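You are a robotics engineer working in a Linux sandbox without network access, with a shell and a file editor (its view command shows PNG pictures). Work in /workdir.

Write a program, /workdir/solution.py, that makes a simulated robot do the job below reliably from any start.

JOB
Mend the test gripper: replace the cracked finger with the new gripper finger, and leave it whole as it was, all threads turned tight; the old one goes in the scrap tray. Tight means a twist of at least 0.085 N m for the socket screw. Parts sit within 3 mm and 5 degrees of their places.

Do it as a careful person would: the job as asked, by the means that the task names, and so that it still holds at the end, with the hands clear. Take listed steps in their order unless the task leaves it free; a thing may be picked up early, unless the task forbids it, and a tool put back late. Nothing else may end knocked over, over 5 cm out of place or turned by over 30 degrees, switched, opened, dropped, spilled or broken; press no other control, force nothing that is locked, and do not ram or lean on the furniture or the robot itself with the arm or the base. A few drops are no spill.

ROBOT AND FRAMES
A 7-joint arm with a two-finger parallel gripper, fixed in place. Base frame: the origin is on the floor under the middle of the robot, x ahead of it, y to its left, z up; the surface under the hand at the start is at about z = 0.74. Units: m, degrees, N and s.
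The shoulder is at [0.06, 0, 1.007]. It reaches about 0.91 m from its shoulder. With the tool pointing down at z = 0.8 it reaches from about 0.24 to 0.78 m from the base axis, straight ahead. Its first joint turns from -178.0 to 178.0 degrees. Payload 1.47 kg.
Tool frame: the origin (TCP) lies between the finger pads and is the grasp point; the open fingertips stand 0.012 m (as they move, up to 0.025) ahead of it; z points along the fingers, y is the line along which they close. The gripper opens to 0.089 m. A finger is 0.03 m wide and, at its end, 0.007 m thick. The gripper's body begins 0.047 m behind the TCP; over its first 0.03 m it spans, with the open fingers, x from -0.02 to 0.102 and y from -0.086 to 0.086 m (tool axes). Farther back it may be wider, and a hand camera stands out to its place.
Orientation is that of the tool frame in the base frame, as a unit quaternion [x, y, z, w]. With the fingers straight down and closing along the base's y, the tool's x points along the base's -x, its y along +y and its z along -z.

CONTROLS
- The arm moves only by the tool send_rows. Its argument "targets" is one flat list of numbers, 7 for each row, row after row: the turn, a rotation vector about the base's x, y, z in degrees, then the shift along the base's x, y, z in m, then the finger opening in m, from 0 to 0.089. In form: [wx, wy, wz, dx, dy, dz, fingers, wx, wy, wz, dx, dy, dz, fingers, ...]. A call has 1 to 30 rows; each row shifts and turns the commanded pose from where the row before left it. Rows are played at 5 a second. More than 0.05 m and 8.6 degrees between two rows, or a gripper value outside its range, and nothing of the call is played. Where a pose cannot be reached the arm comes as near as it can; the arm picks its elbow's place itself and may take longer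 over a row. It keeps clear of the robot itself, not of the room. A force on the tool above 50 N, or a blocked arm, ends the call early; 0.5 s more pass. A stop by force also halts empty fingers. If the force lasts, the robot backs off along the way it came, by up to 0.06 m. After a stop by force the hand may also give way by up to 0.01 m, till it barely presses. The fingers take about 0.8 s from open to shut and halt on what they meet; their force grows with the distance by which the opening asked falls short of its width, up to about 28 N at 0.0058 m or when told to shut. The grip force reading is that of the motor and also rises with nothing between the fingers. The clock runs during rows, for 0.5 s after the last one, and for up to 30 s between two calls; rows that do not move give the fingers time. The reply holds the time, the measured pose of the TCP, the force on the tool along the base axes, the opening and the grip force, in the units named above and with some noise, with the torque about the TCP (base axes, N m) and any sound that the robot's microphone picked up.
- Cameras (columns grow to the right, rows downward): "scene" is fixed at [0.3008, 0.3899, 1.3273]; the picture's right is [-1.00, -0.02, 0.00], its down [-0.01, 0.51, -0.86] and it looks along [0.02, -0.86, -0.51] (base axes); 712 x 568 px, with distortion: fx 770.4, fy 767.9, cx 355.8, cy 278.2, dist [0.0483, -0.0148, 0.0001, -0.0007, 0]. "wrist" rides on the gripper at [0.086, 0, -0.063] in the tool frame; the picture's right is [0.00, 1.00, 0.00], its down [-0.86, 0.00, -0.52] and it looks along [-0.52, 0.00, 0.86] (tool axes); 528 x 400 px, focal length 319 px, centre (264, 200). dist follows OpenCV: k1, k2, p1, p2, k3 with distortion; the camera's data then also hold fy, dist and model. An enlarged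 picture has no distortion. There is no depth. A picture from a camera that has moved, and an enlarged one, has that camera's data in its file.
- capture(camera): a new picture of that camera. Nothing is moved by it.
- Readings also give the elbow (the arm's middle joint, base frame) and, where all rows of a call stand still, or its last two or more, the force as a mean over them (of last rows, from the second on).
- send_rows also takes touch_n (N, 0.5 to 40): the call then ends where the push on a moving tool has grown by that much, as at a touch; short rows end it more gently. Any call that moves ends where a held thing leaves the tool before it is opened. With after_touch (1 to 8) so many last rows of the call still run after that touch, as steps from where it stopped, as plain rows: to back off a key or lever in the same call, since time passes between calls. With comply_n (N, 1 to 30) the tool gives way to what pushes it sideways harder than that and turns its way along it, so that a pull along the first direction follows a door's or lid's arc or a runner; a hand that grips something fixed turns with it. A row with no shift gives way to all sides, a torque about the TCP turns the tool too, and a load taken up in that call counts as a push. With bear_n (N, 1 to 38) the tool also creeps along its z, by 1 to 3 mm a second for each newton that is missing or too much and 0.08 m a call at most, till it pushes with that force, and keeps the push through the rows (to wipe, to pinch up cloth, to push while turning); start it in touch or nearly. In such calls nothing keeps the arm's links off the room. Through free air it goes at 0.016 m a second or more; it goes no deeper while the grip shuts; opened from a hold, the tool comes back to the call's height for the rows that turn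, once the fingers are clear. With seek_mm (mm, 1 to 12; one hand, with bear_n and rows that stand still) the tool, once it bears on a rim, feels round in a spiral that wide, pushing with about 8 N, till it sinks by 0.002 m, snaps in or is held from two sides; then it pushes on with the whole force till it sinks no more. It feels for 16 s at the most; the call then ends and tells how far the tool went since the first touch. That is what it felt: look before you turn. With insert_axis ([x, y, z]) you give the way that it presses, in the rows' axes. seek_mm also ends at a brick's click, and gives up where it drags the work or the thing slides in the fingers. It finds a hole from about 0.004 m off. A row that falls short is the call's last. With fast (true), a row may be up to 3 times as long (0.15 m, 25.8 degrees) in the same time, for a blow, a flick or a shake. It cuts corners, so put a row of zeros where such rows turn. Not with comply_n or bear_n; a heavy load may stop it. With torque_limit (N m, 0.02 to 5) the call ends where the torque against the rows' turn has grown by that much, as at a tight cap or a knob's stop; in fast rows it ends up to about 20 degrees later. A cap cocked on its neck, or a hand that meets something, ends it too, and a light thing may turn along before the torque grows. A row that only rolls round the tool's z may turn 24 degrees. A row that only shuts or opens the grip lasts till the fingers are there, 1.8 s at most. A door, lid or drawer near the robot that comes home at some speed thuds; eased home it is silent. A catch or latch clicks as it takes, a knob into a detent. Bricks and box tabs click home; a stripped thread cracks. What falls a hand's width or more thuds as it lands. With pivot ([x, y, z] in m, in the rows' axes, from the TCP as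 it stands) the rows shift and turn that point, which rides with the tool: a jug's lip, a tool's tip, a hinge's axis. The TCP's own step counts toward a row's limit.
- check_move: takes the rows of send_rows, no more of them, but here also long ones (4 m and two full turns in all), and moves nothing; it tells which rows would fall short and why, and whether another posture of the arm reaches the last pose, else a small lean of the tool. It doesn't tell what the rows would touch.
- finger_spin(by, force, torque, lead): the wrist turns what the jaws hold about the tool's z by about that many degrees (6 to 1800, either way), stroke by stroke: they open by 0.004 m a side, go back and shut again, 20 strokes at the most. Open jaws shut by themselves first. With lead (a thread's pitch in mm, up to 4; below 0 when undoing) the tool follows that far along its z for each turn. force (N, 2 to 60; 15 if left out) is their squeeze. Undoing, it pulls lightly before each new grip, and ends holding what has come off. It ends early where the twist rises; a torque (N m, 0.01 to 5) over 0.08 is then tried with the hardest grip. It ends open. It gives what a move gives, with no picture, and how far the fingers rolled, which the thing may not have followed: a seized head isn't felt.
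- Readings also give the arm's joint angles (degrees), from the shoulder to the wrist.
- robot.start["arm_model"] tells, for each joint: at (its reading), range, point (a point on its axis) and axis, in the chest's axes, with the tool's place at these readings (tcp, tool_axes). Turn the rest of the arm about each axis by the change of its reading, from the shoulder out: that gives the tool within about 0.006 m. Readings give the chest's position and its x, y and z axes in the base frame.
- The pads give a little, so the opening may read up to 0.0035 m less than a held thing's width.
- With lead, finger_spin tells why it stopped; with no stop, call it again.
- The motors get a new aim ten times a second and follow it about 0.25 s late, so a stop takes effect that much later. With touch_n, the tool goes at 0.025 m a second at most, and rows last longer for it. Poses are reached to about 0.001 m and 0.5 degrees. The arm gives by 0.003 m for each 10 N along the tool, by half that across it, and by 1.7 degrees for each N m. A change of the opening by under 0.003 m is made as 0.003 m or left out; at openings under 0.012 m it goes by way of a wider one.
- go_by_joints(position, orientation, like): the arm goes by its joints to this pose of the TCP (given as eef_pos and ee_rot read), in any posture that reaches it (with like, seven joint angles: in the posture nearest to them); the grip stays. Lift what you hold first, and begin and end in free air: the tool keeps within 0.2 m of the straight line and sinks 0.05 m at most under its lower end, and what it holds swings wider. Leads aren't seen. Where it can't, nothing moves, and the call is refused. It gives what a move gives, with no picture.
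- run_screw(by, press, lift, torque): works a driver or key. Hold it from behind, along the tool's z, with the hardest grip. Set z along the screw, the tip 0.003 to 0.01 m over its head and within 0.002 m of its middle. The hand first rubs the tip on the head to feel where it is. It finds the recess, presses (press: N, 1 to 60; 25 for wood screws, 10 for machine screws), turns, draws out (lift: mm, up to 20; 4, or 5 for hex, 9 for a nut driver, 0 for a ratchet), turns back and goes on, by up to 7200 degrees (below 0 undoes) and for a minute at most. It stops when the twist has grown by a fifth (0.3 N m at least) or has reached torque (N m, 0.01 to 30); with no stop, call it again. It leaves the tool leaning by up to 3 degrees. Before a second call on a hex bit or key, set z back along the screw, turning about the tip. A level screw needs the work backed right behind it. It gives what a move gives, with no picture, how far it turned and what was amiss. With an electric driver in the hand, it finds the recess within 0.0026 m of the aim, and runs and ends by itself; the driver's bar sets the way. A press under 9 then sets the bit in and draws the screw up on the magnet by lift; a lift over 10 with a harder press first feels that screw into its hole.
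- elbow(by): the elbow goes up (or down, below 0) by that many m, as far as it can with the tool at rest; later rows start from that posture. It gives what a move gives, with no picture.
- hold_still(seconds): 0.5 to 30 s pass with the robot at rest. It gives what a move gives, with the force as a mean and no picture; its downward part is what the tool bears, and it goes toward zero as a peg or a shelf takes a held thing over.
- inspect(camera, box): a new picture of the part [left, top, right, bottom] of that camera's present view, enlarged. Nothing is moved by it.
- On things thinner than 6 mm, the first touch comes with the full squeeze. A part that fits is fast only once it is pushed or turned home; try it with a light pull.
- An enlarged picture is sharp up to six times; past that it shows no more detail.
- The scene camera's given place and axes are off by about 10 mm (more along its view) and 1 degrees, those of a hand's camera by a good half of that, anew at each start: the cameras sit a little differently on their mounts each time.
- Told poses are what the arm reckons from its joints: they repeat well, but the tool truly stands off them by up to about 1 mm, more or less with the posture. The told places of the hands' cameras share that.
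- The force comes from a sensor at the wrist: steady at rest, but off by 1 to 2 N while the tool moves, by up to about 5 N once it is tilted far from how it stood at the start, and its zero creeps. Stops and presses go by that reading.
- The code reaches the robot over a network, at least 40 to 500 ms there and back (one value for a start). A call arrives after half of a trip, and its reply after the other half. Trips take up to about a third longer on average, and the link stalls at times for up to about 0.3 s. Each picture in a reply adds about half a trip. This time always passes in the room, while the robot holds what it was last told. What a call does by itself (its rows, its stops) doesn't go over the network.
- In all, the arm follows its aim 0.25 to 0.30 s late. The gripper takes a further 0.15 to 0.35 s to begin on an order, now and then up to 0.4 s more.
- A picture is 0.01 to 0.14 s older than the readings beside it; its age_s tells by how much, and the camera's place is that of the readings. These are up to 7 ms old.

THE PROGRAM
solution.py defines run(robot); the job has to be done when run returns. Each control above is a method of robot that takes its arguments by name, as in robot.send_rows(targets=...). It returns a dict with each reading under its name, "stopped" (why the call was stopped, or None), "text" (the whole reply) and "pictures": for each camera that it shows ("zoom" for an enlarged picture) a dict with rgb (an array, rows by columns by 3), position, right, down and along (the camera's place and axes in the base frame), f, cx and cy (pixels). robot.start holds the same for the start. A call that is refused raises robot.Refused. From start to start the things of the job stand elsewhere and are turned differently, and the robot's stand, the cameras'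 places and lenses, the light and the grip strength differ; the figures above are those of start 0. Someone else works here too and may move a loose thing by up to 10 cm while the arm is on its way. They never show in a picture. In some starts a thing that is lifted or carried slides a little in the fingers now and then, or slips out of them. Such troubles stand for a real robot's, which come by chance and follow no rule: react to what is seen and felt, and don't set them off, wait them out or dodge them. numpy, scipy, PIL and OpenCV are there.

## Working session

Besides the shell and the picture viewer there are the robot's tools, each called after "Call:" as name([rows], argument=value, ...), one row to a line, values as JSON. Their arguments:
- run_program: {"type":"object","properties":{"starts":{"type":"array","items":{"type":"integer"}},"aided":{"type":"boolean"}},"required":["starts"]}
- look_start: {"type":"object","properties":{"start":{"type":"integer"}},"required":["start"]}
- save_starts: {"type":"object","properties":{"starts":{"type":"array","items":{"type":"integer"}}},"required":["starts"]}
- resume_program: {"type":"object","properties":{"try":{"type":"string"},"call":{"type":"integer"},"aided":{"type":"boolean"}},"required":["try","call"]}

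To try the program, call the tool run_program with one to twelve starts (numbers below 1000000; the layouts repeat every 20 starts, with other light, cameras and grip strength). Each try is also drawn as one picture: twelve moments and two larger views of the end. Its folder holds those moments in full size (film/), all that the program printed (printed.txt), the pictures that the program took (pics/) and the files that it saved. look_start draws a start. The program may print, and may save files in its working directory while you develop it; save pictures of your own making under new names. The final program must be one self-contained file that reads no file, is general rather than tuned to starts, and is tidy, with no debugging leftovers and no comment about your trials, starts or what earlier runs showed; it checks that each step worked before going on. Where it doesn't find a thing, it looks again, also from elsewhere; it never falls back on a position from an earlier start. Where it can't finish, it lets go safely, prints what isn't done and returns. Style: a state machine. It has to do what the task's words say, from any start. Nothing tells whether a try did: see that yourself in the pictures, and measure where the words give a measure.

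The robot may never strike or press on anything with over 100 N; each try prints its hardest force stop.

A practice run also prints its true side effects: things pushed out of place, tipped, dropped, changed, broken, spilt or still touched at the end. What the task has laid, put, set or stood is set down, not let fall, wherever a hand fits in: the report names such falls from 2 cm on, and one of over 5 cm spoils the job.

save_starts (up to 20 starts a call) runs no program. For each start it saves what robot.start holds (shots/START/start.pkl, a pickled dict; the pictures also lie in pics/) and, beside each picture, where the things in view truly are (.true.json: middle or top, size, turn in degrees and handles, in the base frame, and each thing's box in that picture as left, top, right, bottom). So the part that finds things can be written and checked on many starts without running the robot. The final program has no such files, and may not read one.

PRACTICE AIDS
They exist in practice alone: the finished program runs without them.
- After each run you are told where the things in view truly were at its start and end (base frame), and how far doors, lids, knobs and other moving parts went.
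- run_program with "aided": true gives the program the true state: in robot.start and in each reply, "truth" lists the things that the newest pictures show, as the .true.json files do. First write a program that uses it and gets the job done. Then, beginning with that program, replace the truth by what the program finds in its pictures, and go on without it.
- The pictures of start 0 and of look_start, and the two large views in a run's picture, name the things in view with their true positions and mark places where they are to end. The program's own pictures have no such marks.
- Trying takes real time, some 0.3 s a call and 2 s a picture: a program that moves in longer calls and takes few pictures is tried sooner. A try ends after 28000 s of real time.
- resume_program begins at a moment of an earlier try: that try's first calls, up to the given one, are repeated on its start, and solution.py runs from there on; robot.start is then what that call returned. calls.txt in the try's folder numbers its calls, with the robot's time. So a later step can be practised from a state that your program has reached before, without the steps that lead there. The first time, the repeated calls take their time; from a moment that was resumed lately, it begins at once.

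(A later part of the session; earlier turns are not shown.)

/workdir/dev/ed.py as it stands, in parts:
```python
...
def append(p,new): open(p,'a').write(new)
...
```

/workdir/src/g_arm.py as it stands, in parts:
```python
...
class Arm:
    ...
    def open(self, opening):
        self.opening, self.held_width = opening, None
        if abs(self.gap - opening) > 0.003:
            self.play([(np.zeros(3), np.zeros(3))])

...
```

```bash
cd /workdir; python3 dev/fv.py 016_start5 3 520 31 45 53 016_start6:50 016_start17:206 234; W=60 python3 dev/lg.py 016_start19 197 203 q | cut -c1-260;  W=60 python3 dev/lg.py 016_start17 231 235 q | cut -c1-260; W=60 python3 dev/lg.py 016_start6 30 37 'gripper f' | cut -c1-260
```

```text
197 stow_key t315.6 r3  p[752.7, 170.1, 887.8] y62 F[-0.2, 0.2, -0.2] T[-0.04, -0.01, -0.01] g30.4 q[163.9, -70.3, -107.3, 51.9, -59.6, 81.4, -29.3] 
198 check_thing t317.4 r1  p[752.4, 170.8, 888.7] y62 F[-0.2, 0.3, 0.0] T[-0.05, -0.01, 0.0] g88.8 q[163.9, -70.2, -107.3, 51.9, -59.5, 81.4, -29.2] 
199 check_thing t319.4 r7  p[750.8, 124.4, 957.7] y84 F[0.2, 0.1, 0.0] T[-0.02, 0.06, 0.0] g88.8 q[158.3, -70.1, -98.0, 45.0, -52.9, 88.6, -59.6] 
201 check_thing t324.2 r21  p[727.2, 217.7, 957.3] y-49 F[0.0, 0.2, 0.3] T[-0.04, 0.03, -0.01] g88.8 q[175.4, -71.4, -89.5, 51.4, -95.7, 103.4, 92.8] out of reach, approached as far as the arm can: row 20 (row 
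202 check_thing t325.2 r3  p[727.3, 217.5, 957.6] y-49 F[-0.1, 0.3, -0.3] T[-0.06, 0.0, -0.01] g88.8 q[175.4, -71.3, -89.5, 51.3, -95.7, 103.5, 92.7] out of reach, approached as far as the arm can: row 2 (row 2
203 check_thing t326.2 r3  p[726.4, 218.0, 957.7] y-49 F[-0.1, 0.3, -0.1] T[-0.05, 0.0, -0.01] g88.8 q[175.5, -71.3, -89.6, 51.3, -95.6, 103.6, 93.2] out of reach, approached as far as the arm can: row 2 (row 2
231 take_key t419.5 r18  p[477.0, 15.7, 1050.4] y0 F[0.1, 0.6, -0.1] T[-0.11, 0.01, -0.05] g88.8 q[64.0, -51.6, -45.9, 139.3, -52.9, 61.2, 41.3] 
233 take_key t422.6 r11  p[477.3, -153.2, 1050.2] y0 F[-0.1, 0.5, 0.0] T[-0.1, 0.0, -0.04] g88.8 q[55.2, -62.1, -56.6, 133.1, -56.6, 65.3, 19.1] 
235 take_key t425.2 r14  p[483.7, -154.5, 1041.5] y-0 F[0.0, 0.6, 0.0] T[-0.11, 0.02, -0.05] g88.8 q[55.2, -58.3, -58.4, 132.3, -54.9, 63.2, 18.5] the forearm leant on something, up to 28 N stops so far: 1 s
30 turn_new t55.9 r13  p[470.5, 241.5, 829.7] y33 F[0.1, -0.4, 0.8] T[0.05, 0.01, 0.01] g88.8 |gripp [474, 246, 750] y-57 t0 
32 turn_new t57.9 r1  p[470.4, 241.6, 829.5] y33 F[0.2, -0.3, 0.2] T[0.03, 0.03, 0.01] g35.3 |gripp [474, 246, 750] y-57 t0 
33 turn_new t59.4 r4  p[471.7, 242.5, 808.5] y33 F[-0.3, -0.4, 0.0] T[0.07, -0.05, 0.01] g35.3 |gripp [390, 253, 750] y-70 t0 
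34 turn_new t60.3 r1  p[472.0, 242.5, 788.6] y33 F[0.2, 0.5, -0.2] T[-0.07, 0.03, 0.01] g35.3 |gripp [390, 253, 750] y-70 t0 
35 turn_new t62.0 r5 touc=4 p[472.2, 242.1, 768.5] y33 F[0.1, -0.7, -0.2] T[0.08, 0.01, 0.01] g35.3 |gripp [390, 253, 750] y-70 t0 
36 turn_new t63.5 r1  p[472.1, 242.5, 768.6] y33 F[-0.3, 0.2, -0.1] T[-0.04, -0.04, 0.01] g0.0 |gripp [390, 253, 750] y-70 t0 
37 turn_new t65.0 r1  p[472.1, 242.5, 768.6] y33 F[0.0, -0.1, -0.2] T[0.01, 0.0, 0.01] g34.7 |gripp [390, 253, 750] y-70 t0 
```

View /workdir/dev/m.png

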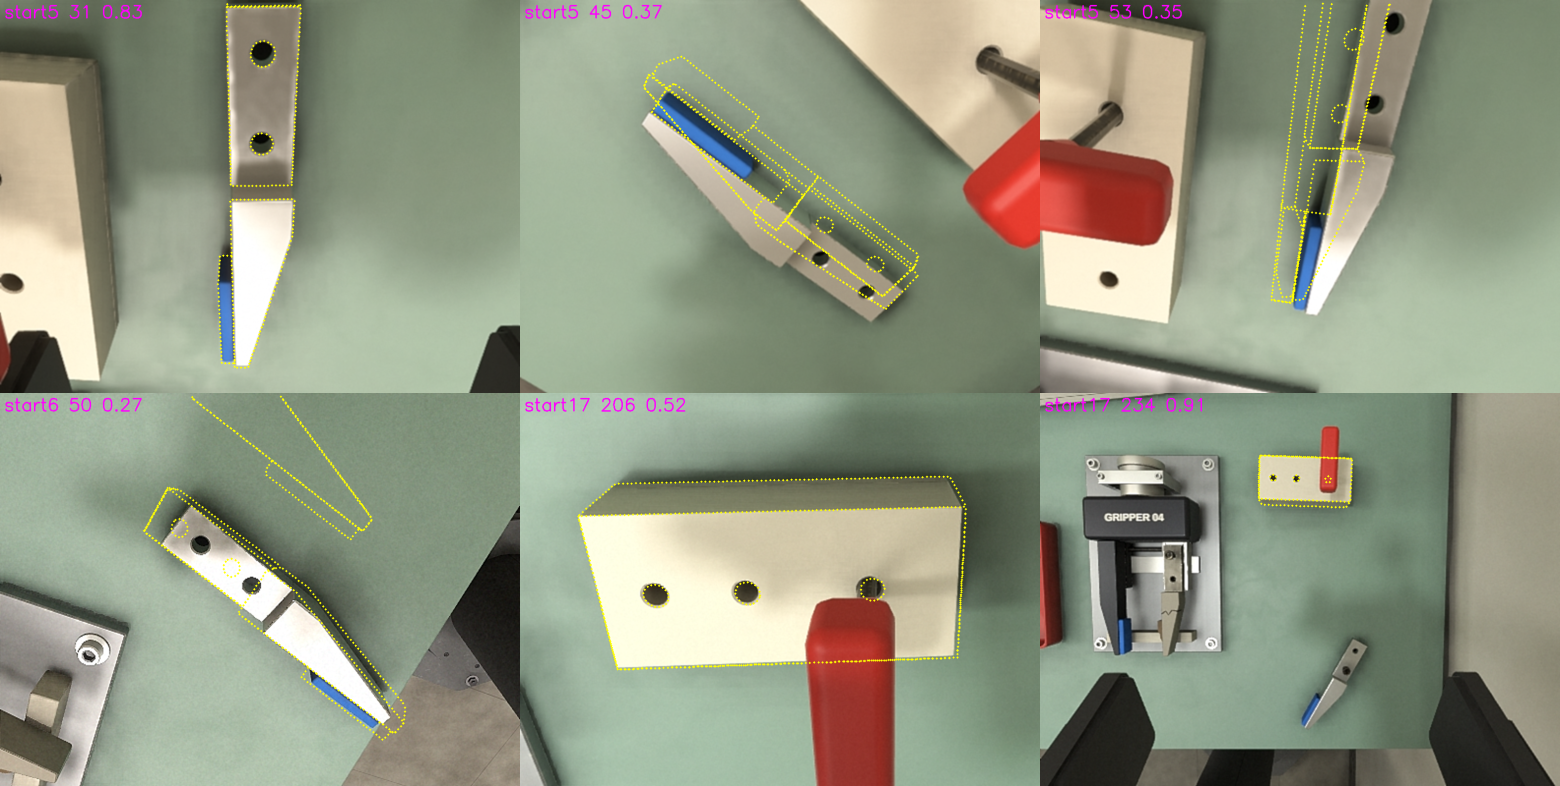

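```bash
cd /workdir; W=40 python3 dev/lg.py 016_start19 144 152 @hex q | cut -c1-230; grep -B3 -A1 "does not stand" runs/016_start9/notes.txt | cut -c1-130; python3 - <<'EOF'
import json
for s in (0,2,19,1):
    q=[(e['n'],e['tag'],e['reply']['joint angles']) for e in map(json.loads,open(f'/workdir/runs/016_start{s}/log.jsonl')) if 'joint angles' in e['reply']]
    out=[];last=None
    for n,t,a in q:
        if t!=last: out.append(f"{t[:6]}{a[1]:.0f}/{a[2]:.0f}")
        last=t
    print(s,' '.join(out), 'max',max(abs(a[2]) for _,_,a in q))
EOF
```

```text
144 undo t248.6 r1  p[568.1, 194.1, 923.0] y-5 F[0.1, 0.3, 0.3] T[-0.05, 0.03, 0.0] g88.8 |hex k [0, -1, 87] y-131 t0 q[143.4, -37.2, -108.2, 101.6, -37.7, 69.8, 50.9] 
145 undo t250.2 r1  p[567.7, 194.8, 923.1] y-5 F[0.1, 0.2, 0.1] T[-0.04, 0.03, 0.0] g30.9 |hex k [0, 0, 87] y-131 t0 q[143.5, -37.2, -108.2, 101.5, -37.7, 69.8, 50.9] 
146 undo t252.2 r7  p[568.8, 195.8, 918.1] y-41 F[0.0, 0.4, 0.1] T[-0.05, 0.01, 0.0] g30.9 |hex k [-14, 0, 81] y-131 t0 q[150.0, -28.6, -116.2, 105.8, -39.8, 64.4, 90.6] 
147 undo t252.9 r1  p[568.8, 195.9, 897.8] y-41 F[0.0, 0.2, 0.3] T[-0.02, 0.02, 0.0] g30.9 |hex k [-11, 1, 61] y-131 t0 q[150.5, -30.2, -117.3, 107.4, -41.7, 61.9, 92.0] 
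148 undo t253.7 r1  p[568.9, 195.7, 898.0] y-41 F[-0.2, 0.2, 0.2] T[-0.03, -0.01, 0.0] g30.9 |hex k [-11, 0, 61] y-131 t0 q[150.4, -30.2, -117.3, 107.5, -41.7, 61.8, 92.0] 
149 undo t255.3 r5 touc=4 p[568.0, 195.1, 878.4] y-41 F[0.1, 0.3, 0.2] T[-0.04, 0.03, 0.0] g30.9 |hex k [-7, 0, 42] y-131 t0 q[151.2, -31.8, -118.7, 108.7, -43.8, 59.9, 93.5] 
150 undo t256.7 r1  p[568.4, 195.5, 878.5] y-41 F[-0.1, 0.3, 0.1] T[-0.04, 0.02, 0.0] g15.5 |hex k [-7, 0, 42] y-131 t1 q[151.6, -32.0, -118.9, 108.4, -44.0, 60.3, 93.6] 
151 undo t258.1 r4  p[568.7, 194.9, 893.9] y-41 F[-0.2, 0.3, -0.4] T[-0.04, -0.01, 0.0] g16.0 |hex k [-3, 0, 53] y-131 t10 q[150.5, -30.8, -117.4, 107.6, -42.5, 61.9, 92.5] 
152 stow_key t262.0 r16  p[742.5, 185.4, 884.4] y62 F[-0.1, 0.2, -0.4] T[-0.03, -0.01, 0.0] g16.0 |hex k [-3, 0, 59] y-28 t11 q[162.7, -66.8, -112.1, 58.0, -54.2, 76.4, -27.6] 
[89 t172]    stroke stiff False turned 1764 tip [0.5, 0.1, -0.3] F[-0.5, -0.2, 4.1] T0.01
[93 t180]    see_standing_key lean [-3.1, -2.0] s0.94 q0.72 true tilt 4
[98 t190]    stroke stiff False turned 1948 tip [0.6, 0.4, -0.3] F[-1.1, -0.6, 5.4] T0.0
[102 t197] !! Trouble the key does not stand where it was left q0.72 s-0.03
[102 t197] CHECK_THING
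--
[247 t504]    stroke stiff False turned 1792 tip [0.2, -0.0, -0.5] F[0.5, 0.7, 2.0] T0.0
[251 t511]    see_standing_key lean [0.1, -0.2] s0.95 q0.53 true tilt 0
[254 t518]    stroke stiff False turned 2020 tip [0.1, 0.2, -0.2] F[-0.4, -0.1, 2.8] T0.01
[258 t523] !! Trouble the key does not stand where it was left q0.53 s0.21
[258 t523] CHECK_THING
0 find_g-3/-10 calibr2/-9 survey-43/-52 take_k-61/-118 undo-45/-109 stow_k-47/-145 check_-49/-144 take_s-41/-50 insert-58/-84 check_-58/-80 take_s-39/-49 insert-57/-82 check_-58/-77 take_o-37/-46 scrap_-28/-115 check_-26/-114 take_n-42/-51 fit_ne-54/-99 check_-50/-95 take_k-63/-84 tighte-53/-102 stow_k-60/-116 check_-61/-117 finish-27/-108 clear_-56/-84 max 145.8
2 find_g-9/-28 calibr-0/6 survey-37/-37 turn_n2/-39 check_-14/-41 fetch_-40/-59 check_-39/-76 take_k28/-42 undo12/-36 stow_k27/47 check_29/45 take_s-32/23 insert-7/12 check_-15/12 take_s-31/22 insert-8/15 check_-9/15 clear_6/10 max 94.4
19 find_g7/-31 calibr5/-0 survey-31/-50 take_k-65/-122 undo-41/-112 stow_k-67/-112 change-59/-90 stow_k-69/-107 check_-70/-107 clear_-71/-90 max 135.6
1 find_g33/3 calibr27/2 survey2/-12 take_k54/-19 undo43/-17 check_29/20 clear_45/-6 max 53.3
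```

```bash
cd /workdir; python3 - <<'EOF'
import json,numpy as np
from scipy.spatial.transform import Rotation as R
for s,a,b in ((0,0,50),):
  for e in map(json.loads,open(f'/workdir/runs/016_start{s}/log.jsonl')):
    r=e['reply']
    if 'joint angles' in r and a<=e['n']<=b:
        p=np.array(r['eef_pos']); M=R.from_quat(r['ee_rot']).as_matrix(); w=p-0.27*M[:,2]-[0.06,0,1.007]; el=np.array(r['elbow'])-[0.06,0,1.007]
        side=np.cross([0,0,1],w); side/=np.linalg.norm(side)
        print(e['n'],e['tag'][:8],np.round(r['joint angles']).astype(int).tolist(),'ez %.2f side %.2f'%(el[2],el@side),'r%.2f z%.2f'%(np.hypot(p[0]-.06,p[1]),p[2]),'pitch %.0f'%np.degrees(np.arccos(-M[2,2])))
EOF
grep -l '"elbow"' runs/*/calls.txt | head -3; grep -h -i '^ *[0-9]*.*elbow' runs/00*/calls.txt | head -3
```

```text
2 find_gri [-55, -3, -10, 101, 0, 81, 115] ez 0.30 side -0.00 r0.47 z1.08 pitch 0
3 find_gri [-51, -3, -14, 101, -1, 81, -19] ez 0.29 side -0.00 r0.47 z1.08 pitch 0
4 find_gri [-50, -22, -17, 134, 6, 41, -25] ez 0.29 side -0.04 r0.47 z1.05 pitch 28
6 calibrat [-48, 2, -9, 129, 0, 39, 0] ez 0.29 side 0.00 r0.49 z0.90 pitch 10
8 calibrat [-44, 2, -6, 128, -2, 39, 9] ez 0.29 side 0.00 r0.49 z0.90 pitch 10
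10 calibrat [-51, 3, -14, 128, 3, 39, -10] ez 0.29 side 0.00 r0.49 z0.90 pitch 10
12 calibrat [-68, 22, -4, 102, 29, 63, -115] ez 0.25 side 0.01 r0.55 z0.89 pitch 25
14 calibrat [-51, 19, -7, 105, 2, 56, -87] ez 0.26 side 0.01 r0.55 z0.89 pitch 0
16 calibrat [-40, 25, -20, 107, 11, 50, -7] ez 0.24 side 0.03 r0.55 z0.84 pitch 0
18 calibrat [-26, 24, -35, 105, 16, 56, 74] ez 0.25 side 0.06 r0.55 z0.88 pitch 0
20 calibrat [-7, 34, -40, 97, -3, 60, 101] ez 0.22 side 0.07 r0.57 z0.87 pitch 25
22 survey [-1, -43, -52, 135, -39, 50, 12] ez 0.24 side -0.18 r0.45 z1.05 pitch 28
24 survey [6, -46, -72, 118, -40, 55, -8] ez 0.21 side -0.19 r0.52 z1.05 pitch 28
26 survey [48, -52, -90, 109, -54, 78, -72] ez 0.18 side -0.20 r0.51 z0.91 pitch 0
28 survey [58, -23, -115, 112, -24, 60, 88] ez 0.26 side -0.09 r0.51 z0.91 pitch 0
30 take_key [72, -61, -118, 61, -51, 83, -23] ez 0.12 side -0.10 r0.67 z0.89 pitch 0
33 take_key [72, -61, -118, 61, -51, 83, -23] ez 0.12 side -0.10 r0.67 z0.89 pitch 0
34 take_key [70, -60, -117, 66, -52, 79, -22] ez 0.12 side -0.11 r0.67 z0.88 pitch 1
35 take_key [69, -62, -118, 67, -52, 77, -21] ez 0.12 side -0.11 r0.67 z0.86 pitch 1
36 take_key [69, -63, -118, 69, -54, 75, -21] ez 0.11 side -0.11 r0.67 z0.84 pitch 2
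37 take_key [68, -63, -118, 69, -54, 75, -21] ez 0.11 side -0.11 r0.67 z0.84 pitch 2
38 take_key [69, -61, -117, 67, -52, 78, -22] ez 0.12 side -0.11 r0.67 z0.88 pitch 2
39 undo [58, -45, -109, 97, -45, 72, 1] ez 0.19 side -0.15 r0.57 z0.90 pitch 0
42 undo [51, -39, -102, 112, -42, 66, 8] ez 0.22 side -0.16 r0.51 z0.89 pitch 0
43 undo [52, -40, -104, 113, -44, 64, 9] ez 0.21 side -0.16 r0.51 z0.87 pitch 0
44 undo [48, -38, -100, 115, -42, 64, 8] ez 0.22 side -0.16 r0.50 z0.89 pitch 0
46 undo [48, -38, -100, 115, -42, 64, 8] ez 0.22 side -0.16 r0.50 z0.89 pitch 0
47 undo [48, -39, -101, 116, -43, 64, 8] ez 0.22 side -0.16 r0.50 z0.88 pitch 0
48 undo [47, -51, -94, 115, -56, 72, -59] ez 0.18 side -0.20 r0.50 z0.87 pitch 1
49 undo [46, -57, -91, 115, -60, 76, -97] ez 0.16 side -0.22 r0.50 z0.87 pitch 1
50 undo [46, -57, -92, 115, -60, 76, -97] ez 0.16 side -0.22 r0.50 z0.87 pitch 0
```

```bash
cd /workdir; W=30 python3 dev/lg.py 016_start9 97 101 hex q | cut -c1-215; W=30 python3 dev/lg.py 016_start9 253 257 hex q | cut -c1-215; W=30 python3 dev/lg.py 016_start17 244 300 hex | grep -v "bear" | cut -c1-150 | tail -14;  grep -B3 -m1 "did not get hold" runs/016_start17/notes.txt | cut -c1-130
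```

```text
97 undo t187.3 r2  p[549.3, 246.4, 878.0] y18 F[0.5, -0.1, 0.1] T[0.01, 0.06, -0.01] g15.7 |hex k [549, 247, 836] y-72 t1 q[32.9, 20.0, -6.9, 106.4, 3.3, 53.5, 6.0] 
98 undo t189.9 r8 bear=3 torq=0.6 p[549.8, 246.3, 878.0] y-157 F[-1.1, -0.6, 5.4] T[-0.06, 0.17, 0.0] g15.7 |hex k [550, 247, 836] y113 t0 q[7.1, 21.4, 21.8, 106.1, -9.3, 54.1, -169.8] 
99 undo t192.2 r1  p[549.7, 246.1, 877.9] y-157 F[0.4, -0.1, 0.0] T[0.01, 0.08, 0.0] g89.0 |hex k [551, 245, 836] y113 t3 q[7.1, 21.3, 21.8, 106.2, -9.3, 54.1, -169.8] 
100 undo t193.4 r2  p[548.7, 246.8, 905.4] y-157 F[0.5, 0.0, -0.2] T[-0.01, 0.08, -0.01] g89.0 |hex k [563, 223, 829] y111 t33 q[6.7, 19.2, 22.5, 104.4, -8.2, 57.9, -170.4] 
101 undo t197.2 r15  p[548.9, 246.2, 905.6] y-154 F[0.7, -0.3, 0.1] T[0.03, 0.1, 0.01] g89.0 |hex k [599, 118, 791] y-112 t180 q[47.6, 19.3, -23.3, 104.3, 8.6, 58.0, 174.6] 
253 undo t515.1 r1  p[568.0, 265.1, 878.0] y-142 F[0.4, 0.0, -0.1] T[0.01, 0.09, 0.01] g15.7 |hex k [568, 265, 836] y-52 t0 q[28.6, 24.6, -1.2, 99.4, 0.6, 56.0, 169.3] stops so far: 1
254 undo t518.3 r10 bear=3 torq=0.6 p[568.0, 265.0, 877.8] y84 F[-0.4, -0.1, 2.8] T[0.0, 0.14, 0.01] g15.7 |hex k [568, 265, 836] y174 t0 q[-0.4, 28.5, 33.1, 99.0, -17.9, 57.8, -44.4] stops so far: 1
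255 undo t520.3 r1  p[568.6, 265.2, 875.8] y83 F[0.4, -0.2, 0.1] T[0.03, 0.08, 0.01] g89.0 |hex k [561, 265, 836] y173 t8 q[-0.4, 28.7, 33.0, 98.8, -17.8, 57.9, -44.4] stops so far: 1
256 undo t521.6 r2  p[567.7, 264.9, 908.8] y83 F[0.6, -0.1, -0.3] T[0.02, 0.1, 0.0] g89.0 |hex k [558, 264, 835] y171 t11 q[-0.9, 26.1, 33.9, 97.0, -16.0, 61.7, -45.5] stops so far: 1
257 undo t522.6 r1  p[567.7, 265.1, 908.7] y94 F[0.3, -0.1, 0.0] T[0.02, 0.07, 0.0] g89.0 |hex k [528, 246, 794] y-155 t87 q[-2.2, 26.6, 35.6, 96.8, -17.0, 62.0, -55.6] stops so far: 1
284 undo t512.9 r1  p[539.0, -11.4, 876.7] y-153 F[0.1, 0.1, -0.2] T[-0.02, 0.03, 0.0] g88.8 |hex k [539, -13, 836] y-63 t0 stops so far: 1
285 undo t514.0 r2  p[539.5, -10.9, 908.4] y-153 F[0.0, 0.2, -0.3] T[-0.03, 0.02, -0.01] g88.8 |hex k [539, -14, 836] y-63 t0 stops so far: 1
286 undo t517.7 r15  p[539.7, -11.5, 908.9] y-153 F[-0.1, 0.3, -0.2] T[-0.03, -0.01, -0.01] g88.8 |hex k [539, -14, 836] y-63 t0 stops so far: 1
288 undo t519.2 r3  p[539.5, -11.7, 878.0] y-153 F[-0.1, 0.0, -0.2] T[-0.03, 0.01, -0.01] g88.8 |hex k [539, -14, 836] y-63 t0 stops so far: 1
289 undo t521.1 r1  p[539.4, -11.5, 878.1] y-153 F[0.1, 0.3, -0.3] T[-0.05, 0.03, 0.0] g15.6 |hex k [539, -13, 836] y-63 t0 stops so far: 1
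291 undo t524.5 r1  p[539.2, -11.5, 876.9] y-71 F[0.0, 0.1, -0.3] T[-0.02, 0.02, -0.01] g88.4 |hex k [536, -15, 836] y20 t4 stops so far: 1
292 undo t525.6 r2  p[538.9, -11.8, 908.5] y-71 F[0.1, 0.3, -0.3] T[-0.05, 0.02, -0.01] g88.4 |hex k [536, -16, 836] y20 t5 stops so far: 1
293 undo t526.5 r1  p[539.0, -11.7, 909.0] y-53 F[0.1, 0.0, -0.6] T[-0.02, 0.04, -0.01] g88.4 |hex k [534, -17, 836] y20 t7 stops so far: 1
295 undo t527.9 r1  p[539.6, -11.5, 923.8] y-53 F[0.2, 0.4, -0.3] T[-0.06, 0.04, -0.01] g88.4 |hex k [576, -67, 751] y38 t93 heard: thud stops so far:
296 undo t529.6 r1  p[539.6, -11.7, 923.8] y-53 F[0.2, 0.3, -0.4] T[-0.05, 0.04, -0.01] g30.4 |hex k [576, -67, 750] y38 t93 stops so far: 1
297 undo t531.3 r5  p[530.0, -18.5, 917.1] y-70 F[0.1, 0.3, 0.0] T[-0.04, 0.04, -0.01] g30.4 |hex k [576, -67, 750] y38 t93 stops so far: 1
298 undo t532.2 r1  p[530.3, -18.1, 897.9] y-70 F[0.0, 0.4, -0.1] T[-0.07, 0.01, -0.01] g30.4 |hex k [576, -67, 750] y38 t93 stops so far: 1
299 undo t534.1 r6 touc=4 p[530.4, -18.2, 877.5] y-70 F[0.2, 0.2, 0.0] T[-0.03, 0.04, -0.01] g30.4 |hex k [576, -67, 750] y38 t93 stops so far: 1
300 undo t535.6 r1  p[530.4, -18.2, 877.4] y-70 F[0.3, 0.2, -0.2] T[-0.04, 0.05, -0.01] g0.0 |hex k [576, -67, 750] y38 t93 stops so far: 1
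[290 t523]    stroke stiff False turned 1016 tip [-0.1, -0.2, 0.7] F[-1.5, -0.4, 1.9] T-0.01
[294 t526]    see_standing_key lean [-5.5, -4.1] s0.89 q0.86 true tilt 9
[295 t528]    heard: thud
[301 t537] !! Trouble the fingers did not get hold of the hex key q0.86 s0.89
```

```bash
cd /workdir; python3 - <<'EOF'
import json,numpy as np,glob
for run in ['016_start0','016_start2','016_start15','015_start3','015_start7','015_start11']:
    L=[e for e in map(json.loads,open(f'/workdir/runs/{run}/log.jsonl')) if 'eef_pos' in e['reply']]
    out=[];last=None
    for e in L:
        r=e['reply']
        if e['tag'] not in('undo','tighten'): continue
        if 'bear_n' in e['args'] and 'pivot' not in e['args'] and 'torque_limit' in e['args']:
            s=[t for t in r.get('truth',[]) if 'screw' in t['name']]
            if not s: continue
            t=min(s,key=lambda t:np.linalg.norm(np.array(t['centre'][:2])-r['eef_pos'][:2]))
            out.append(f"{e['tag'][0]}{t['centre'][2]*1000-773:.1f}/{t['yaw']:.0f}/{r['eef_pos'][2]*1000-873:.1f}")
    print(run,' '.join(out))
EOF
grep -B1 do_up runs/01[56]*/notes.txt | grep stroke | cut -c1-90
```

```text
016_start0 u1.0/-166/1.0 u2.0/-167/1.8 u3.0/-166/2.8 u4.0/-167/3.4 u5.0/-165/3.7 u5.0/177/4.6 u1.0/137/1.1 u2.0/135/1.5 u3.0/137/2.5 u4.0/136/4.4 u5.0/136/3.7 u5.0/58/4.7 t4.0/-22/3.9 t3.0/-24/3.0 t2.0/-25/2.0 t1.0/-27/0.7 t0.0/-21/-0.2 t4.0/-147/3.9 t3.0/-142/2.3 t2.0/-142/1.5 t1.0/-143/1.1 t0.0/-120/0.1
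016_start2 u1.0/-104/1.5 u2.0/82/2.1 u3.0/83/2.8 u4.0/84/3.1 u5.0/84/4.2 u5.0/87/5.0 u5.0/133/5.5 u1.0/-89/0.5 u2.0/-80/2.7 u3.0/-80/3.0 u4.0/-77/3.9 u5.0/-74/4.3 u5.0/-99/5.2
016_start15 u1.0/-49/0.8 u2.0/-46/1.5 u3.0/-41/3.3 u4.0/-39/4.2 u5.0/-35/4.3 u5.0/-114/5.2 u1.0/-93/0.8 u2.0/-90/1.9 u3.0/-89/2.7 u4.0/-90/3.7 u5.0/-89/4.4 u5.0/135/5.7
015_start3 u2.0/-100/1.7 u3.0/-95/2.7 u4.0/-92/4.3 u5.0/-91/4.9 u5.0/-84/5.4 u2.0/-79/2.5 u3.0/-77/3.3 u4.0/-79/3.7 u5.0/-77/4.5 u5.0/-76/4.4 t3.0/-58/2.6 t2.0/-59/0.9 t1.0/-60/0.9 t1.0/117/0.2 t0.0/81/0.8 t3.0/-3/2.9 t2.0/-2/2.2 t1.0/-4/0.5 t0.0/97/0.0
015_start7 u2.0/14/1.3 u3.0/13/2.6 u4.0/13/3.6 u5.0/14/5.1 u5.0/14/4.8 u5.0/17/4.9 u2.0/18/1.3 u3.0/15/2.7 u4.0/15/4.0 u5.0/16/4.5 u5.0/16/4.1 u5.0/19/5.0 t3.0/94/2.6 t2.0/92/1.6 t1.0/92/0.6 t0.0/-171/-0.3 t3.0/90/2.9 t2.0/91/1.5 t1.0/92/0.2 t0.0/-169/-0.2
015_start11 u2.0/159/2.2 u3.0/162/2.8 u4.0/164/4.2 u5.0/164/4.2 u5.0/168/5.1 u2.0/169/2.2 u3.0/169/3.7 u4.0/169/3.1 u5.0/169/4.4 u5.0/172/4.6 t3.0/-107/3.3 t2.0/-110/2.2 t1.0/-113/0.7 t0.0/-9/0.5 t3.0/-115/2.6 t2.0/-115/1.9 t1.0/-116/0.7 t0.0/-16/0.1
runs/015_start10/notes.txt-[464 t758]    stroke stiff True turned 1571 tip [0.7, 0.6, -0.5
runs/015_start10/notes.txt-[547 t883]    stroke stiff True turned 1546 tip [-0.4, 1.5, -0.
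runs/015_start11/notes.txt-[333 t653]    stroke stiff True turned 1619 tip [-0.4, -0.6, -0
runs/015_start11/notes.txt-[395 t771]    stroke stiff True turned 1618 tip [-0.5, 0.5, -0.
runs/015_start3/notes.txt-[316 t634]    stroke stiff True turned 1564 tip [-0.0, -0.1, -0.
runs/015_start3/notes.txt-[366 t738]    stroke stiff True turned 1604 tip [-0.2, -0.4, -0.
runs/015_start7/notes.txt-[316 t545]    stroke stiff True turned 1567 tip [0.2, 0.5, -0.1]
runs/015_start7/notes.txt-[366 t636]    stroke stiff True turned 1579 tip [0.4, 0.2, -0.3]
runs/016_start0/notes.txt-[340 t670]    stroke stiff True turned 1623 tip [-0.2, 0.1, -0.1
runs/016_start0/notes.txt-[388 t764]    stroke stiff True turned 1649 tip [-0.1, -0.3, -0.
```

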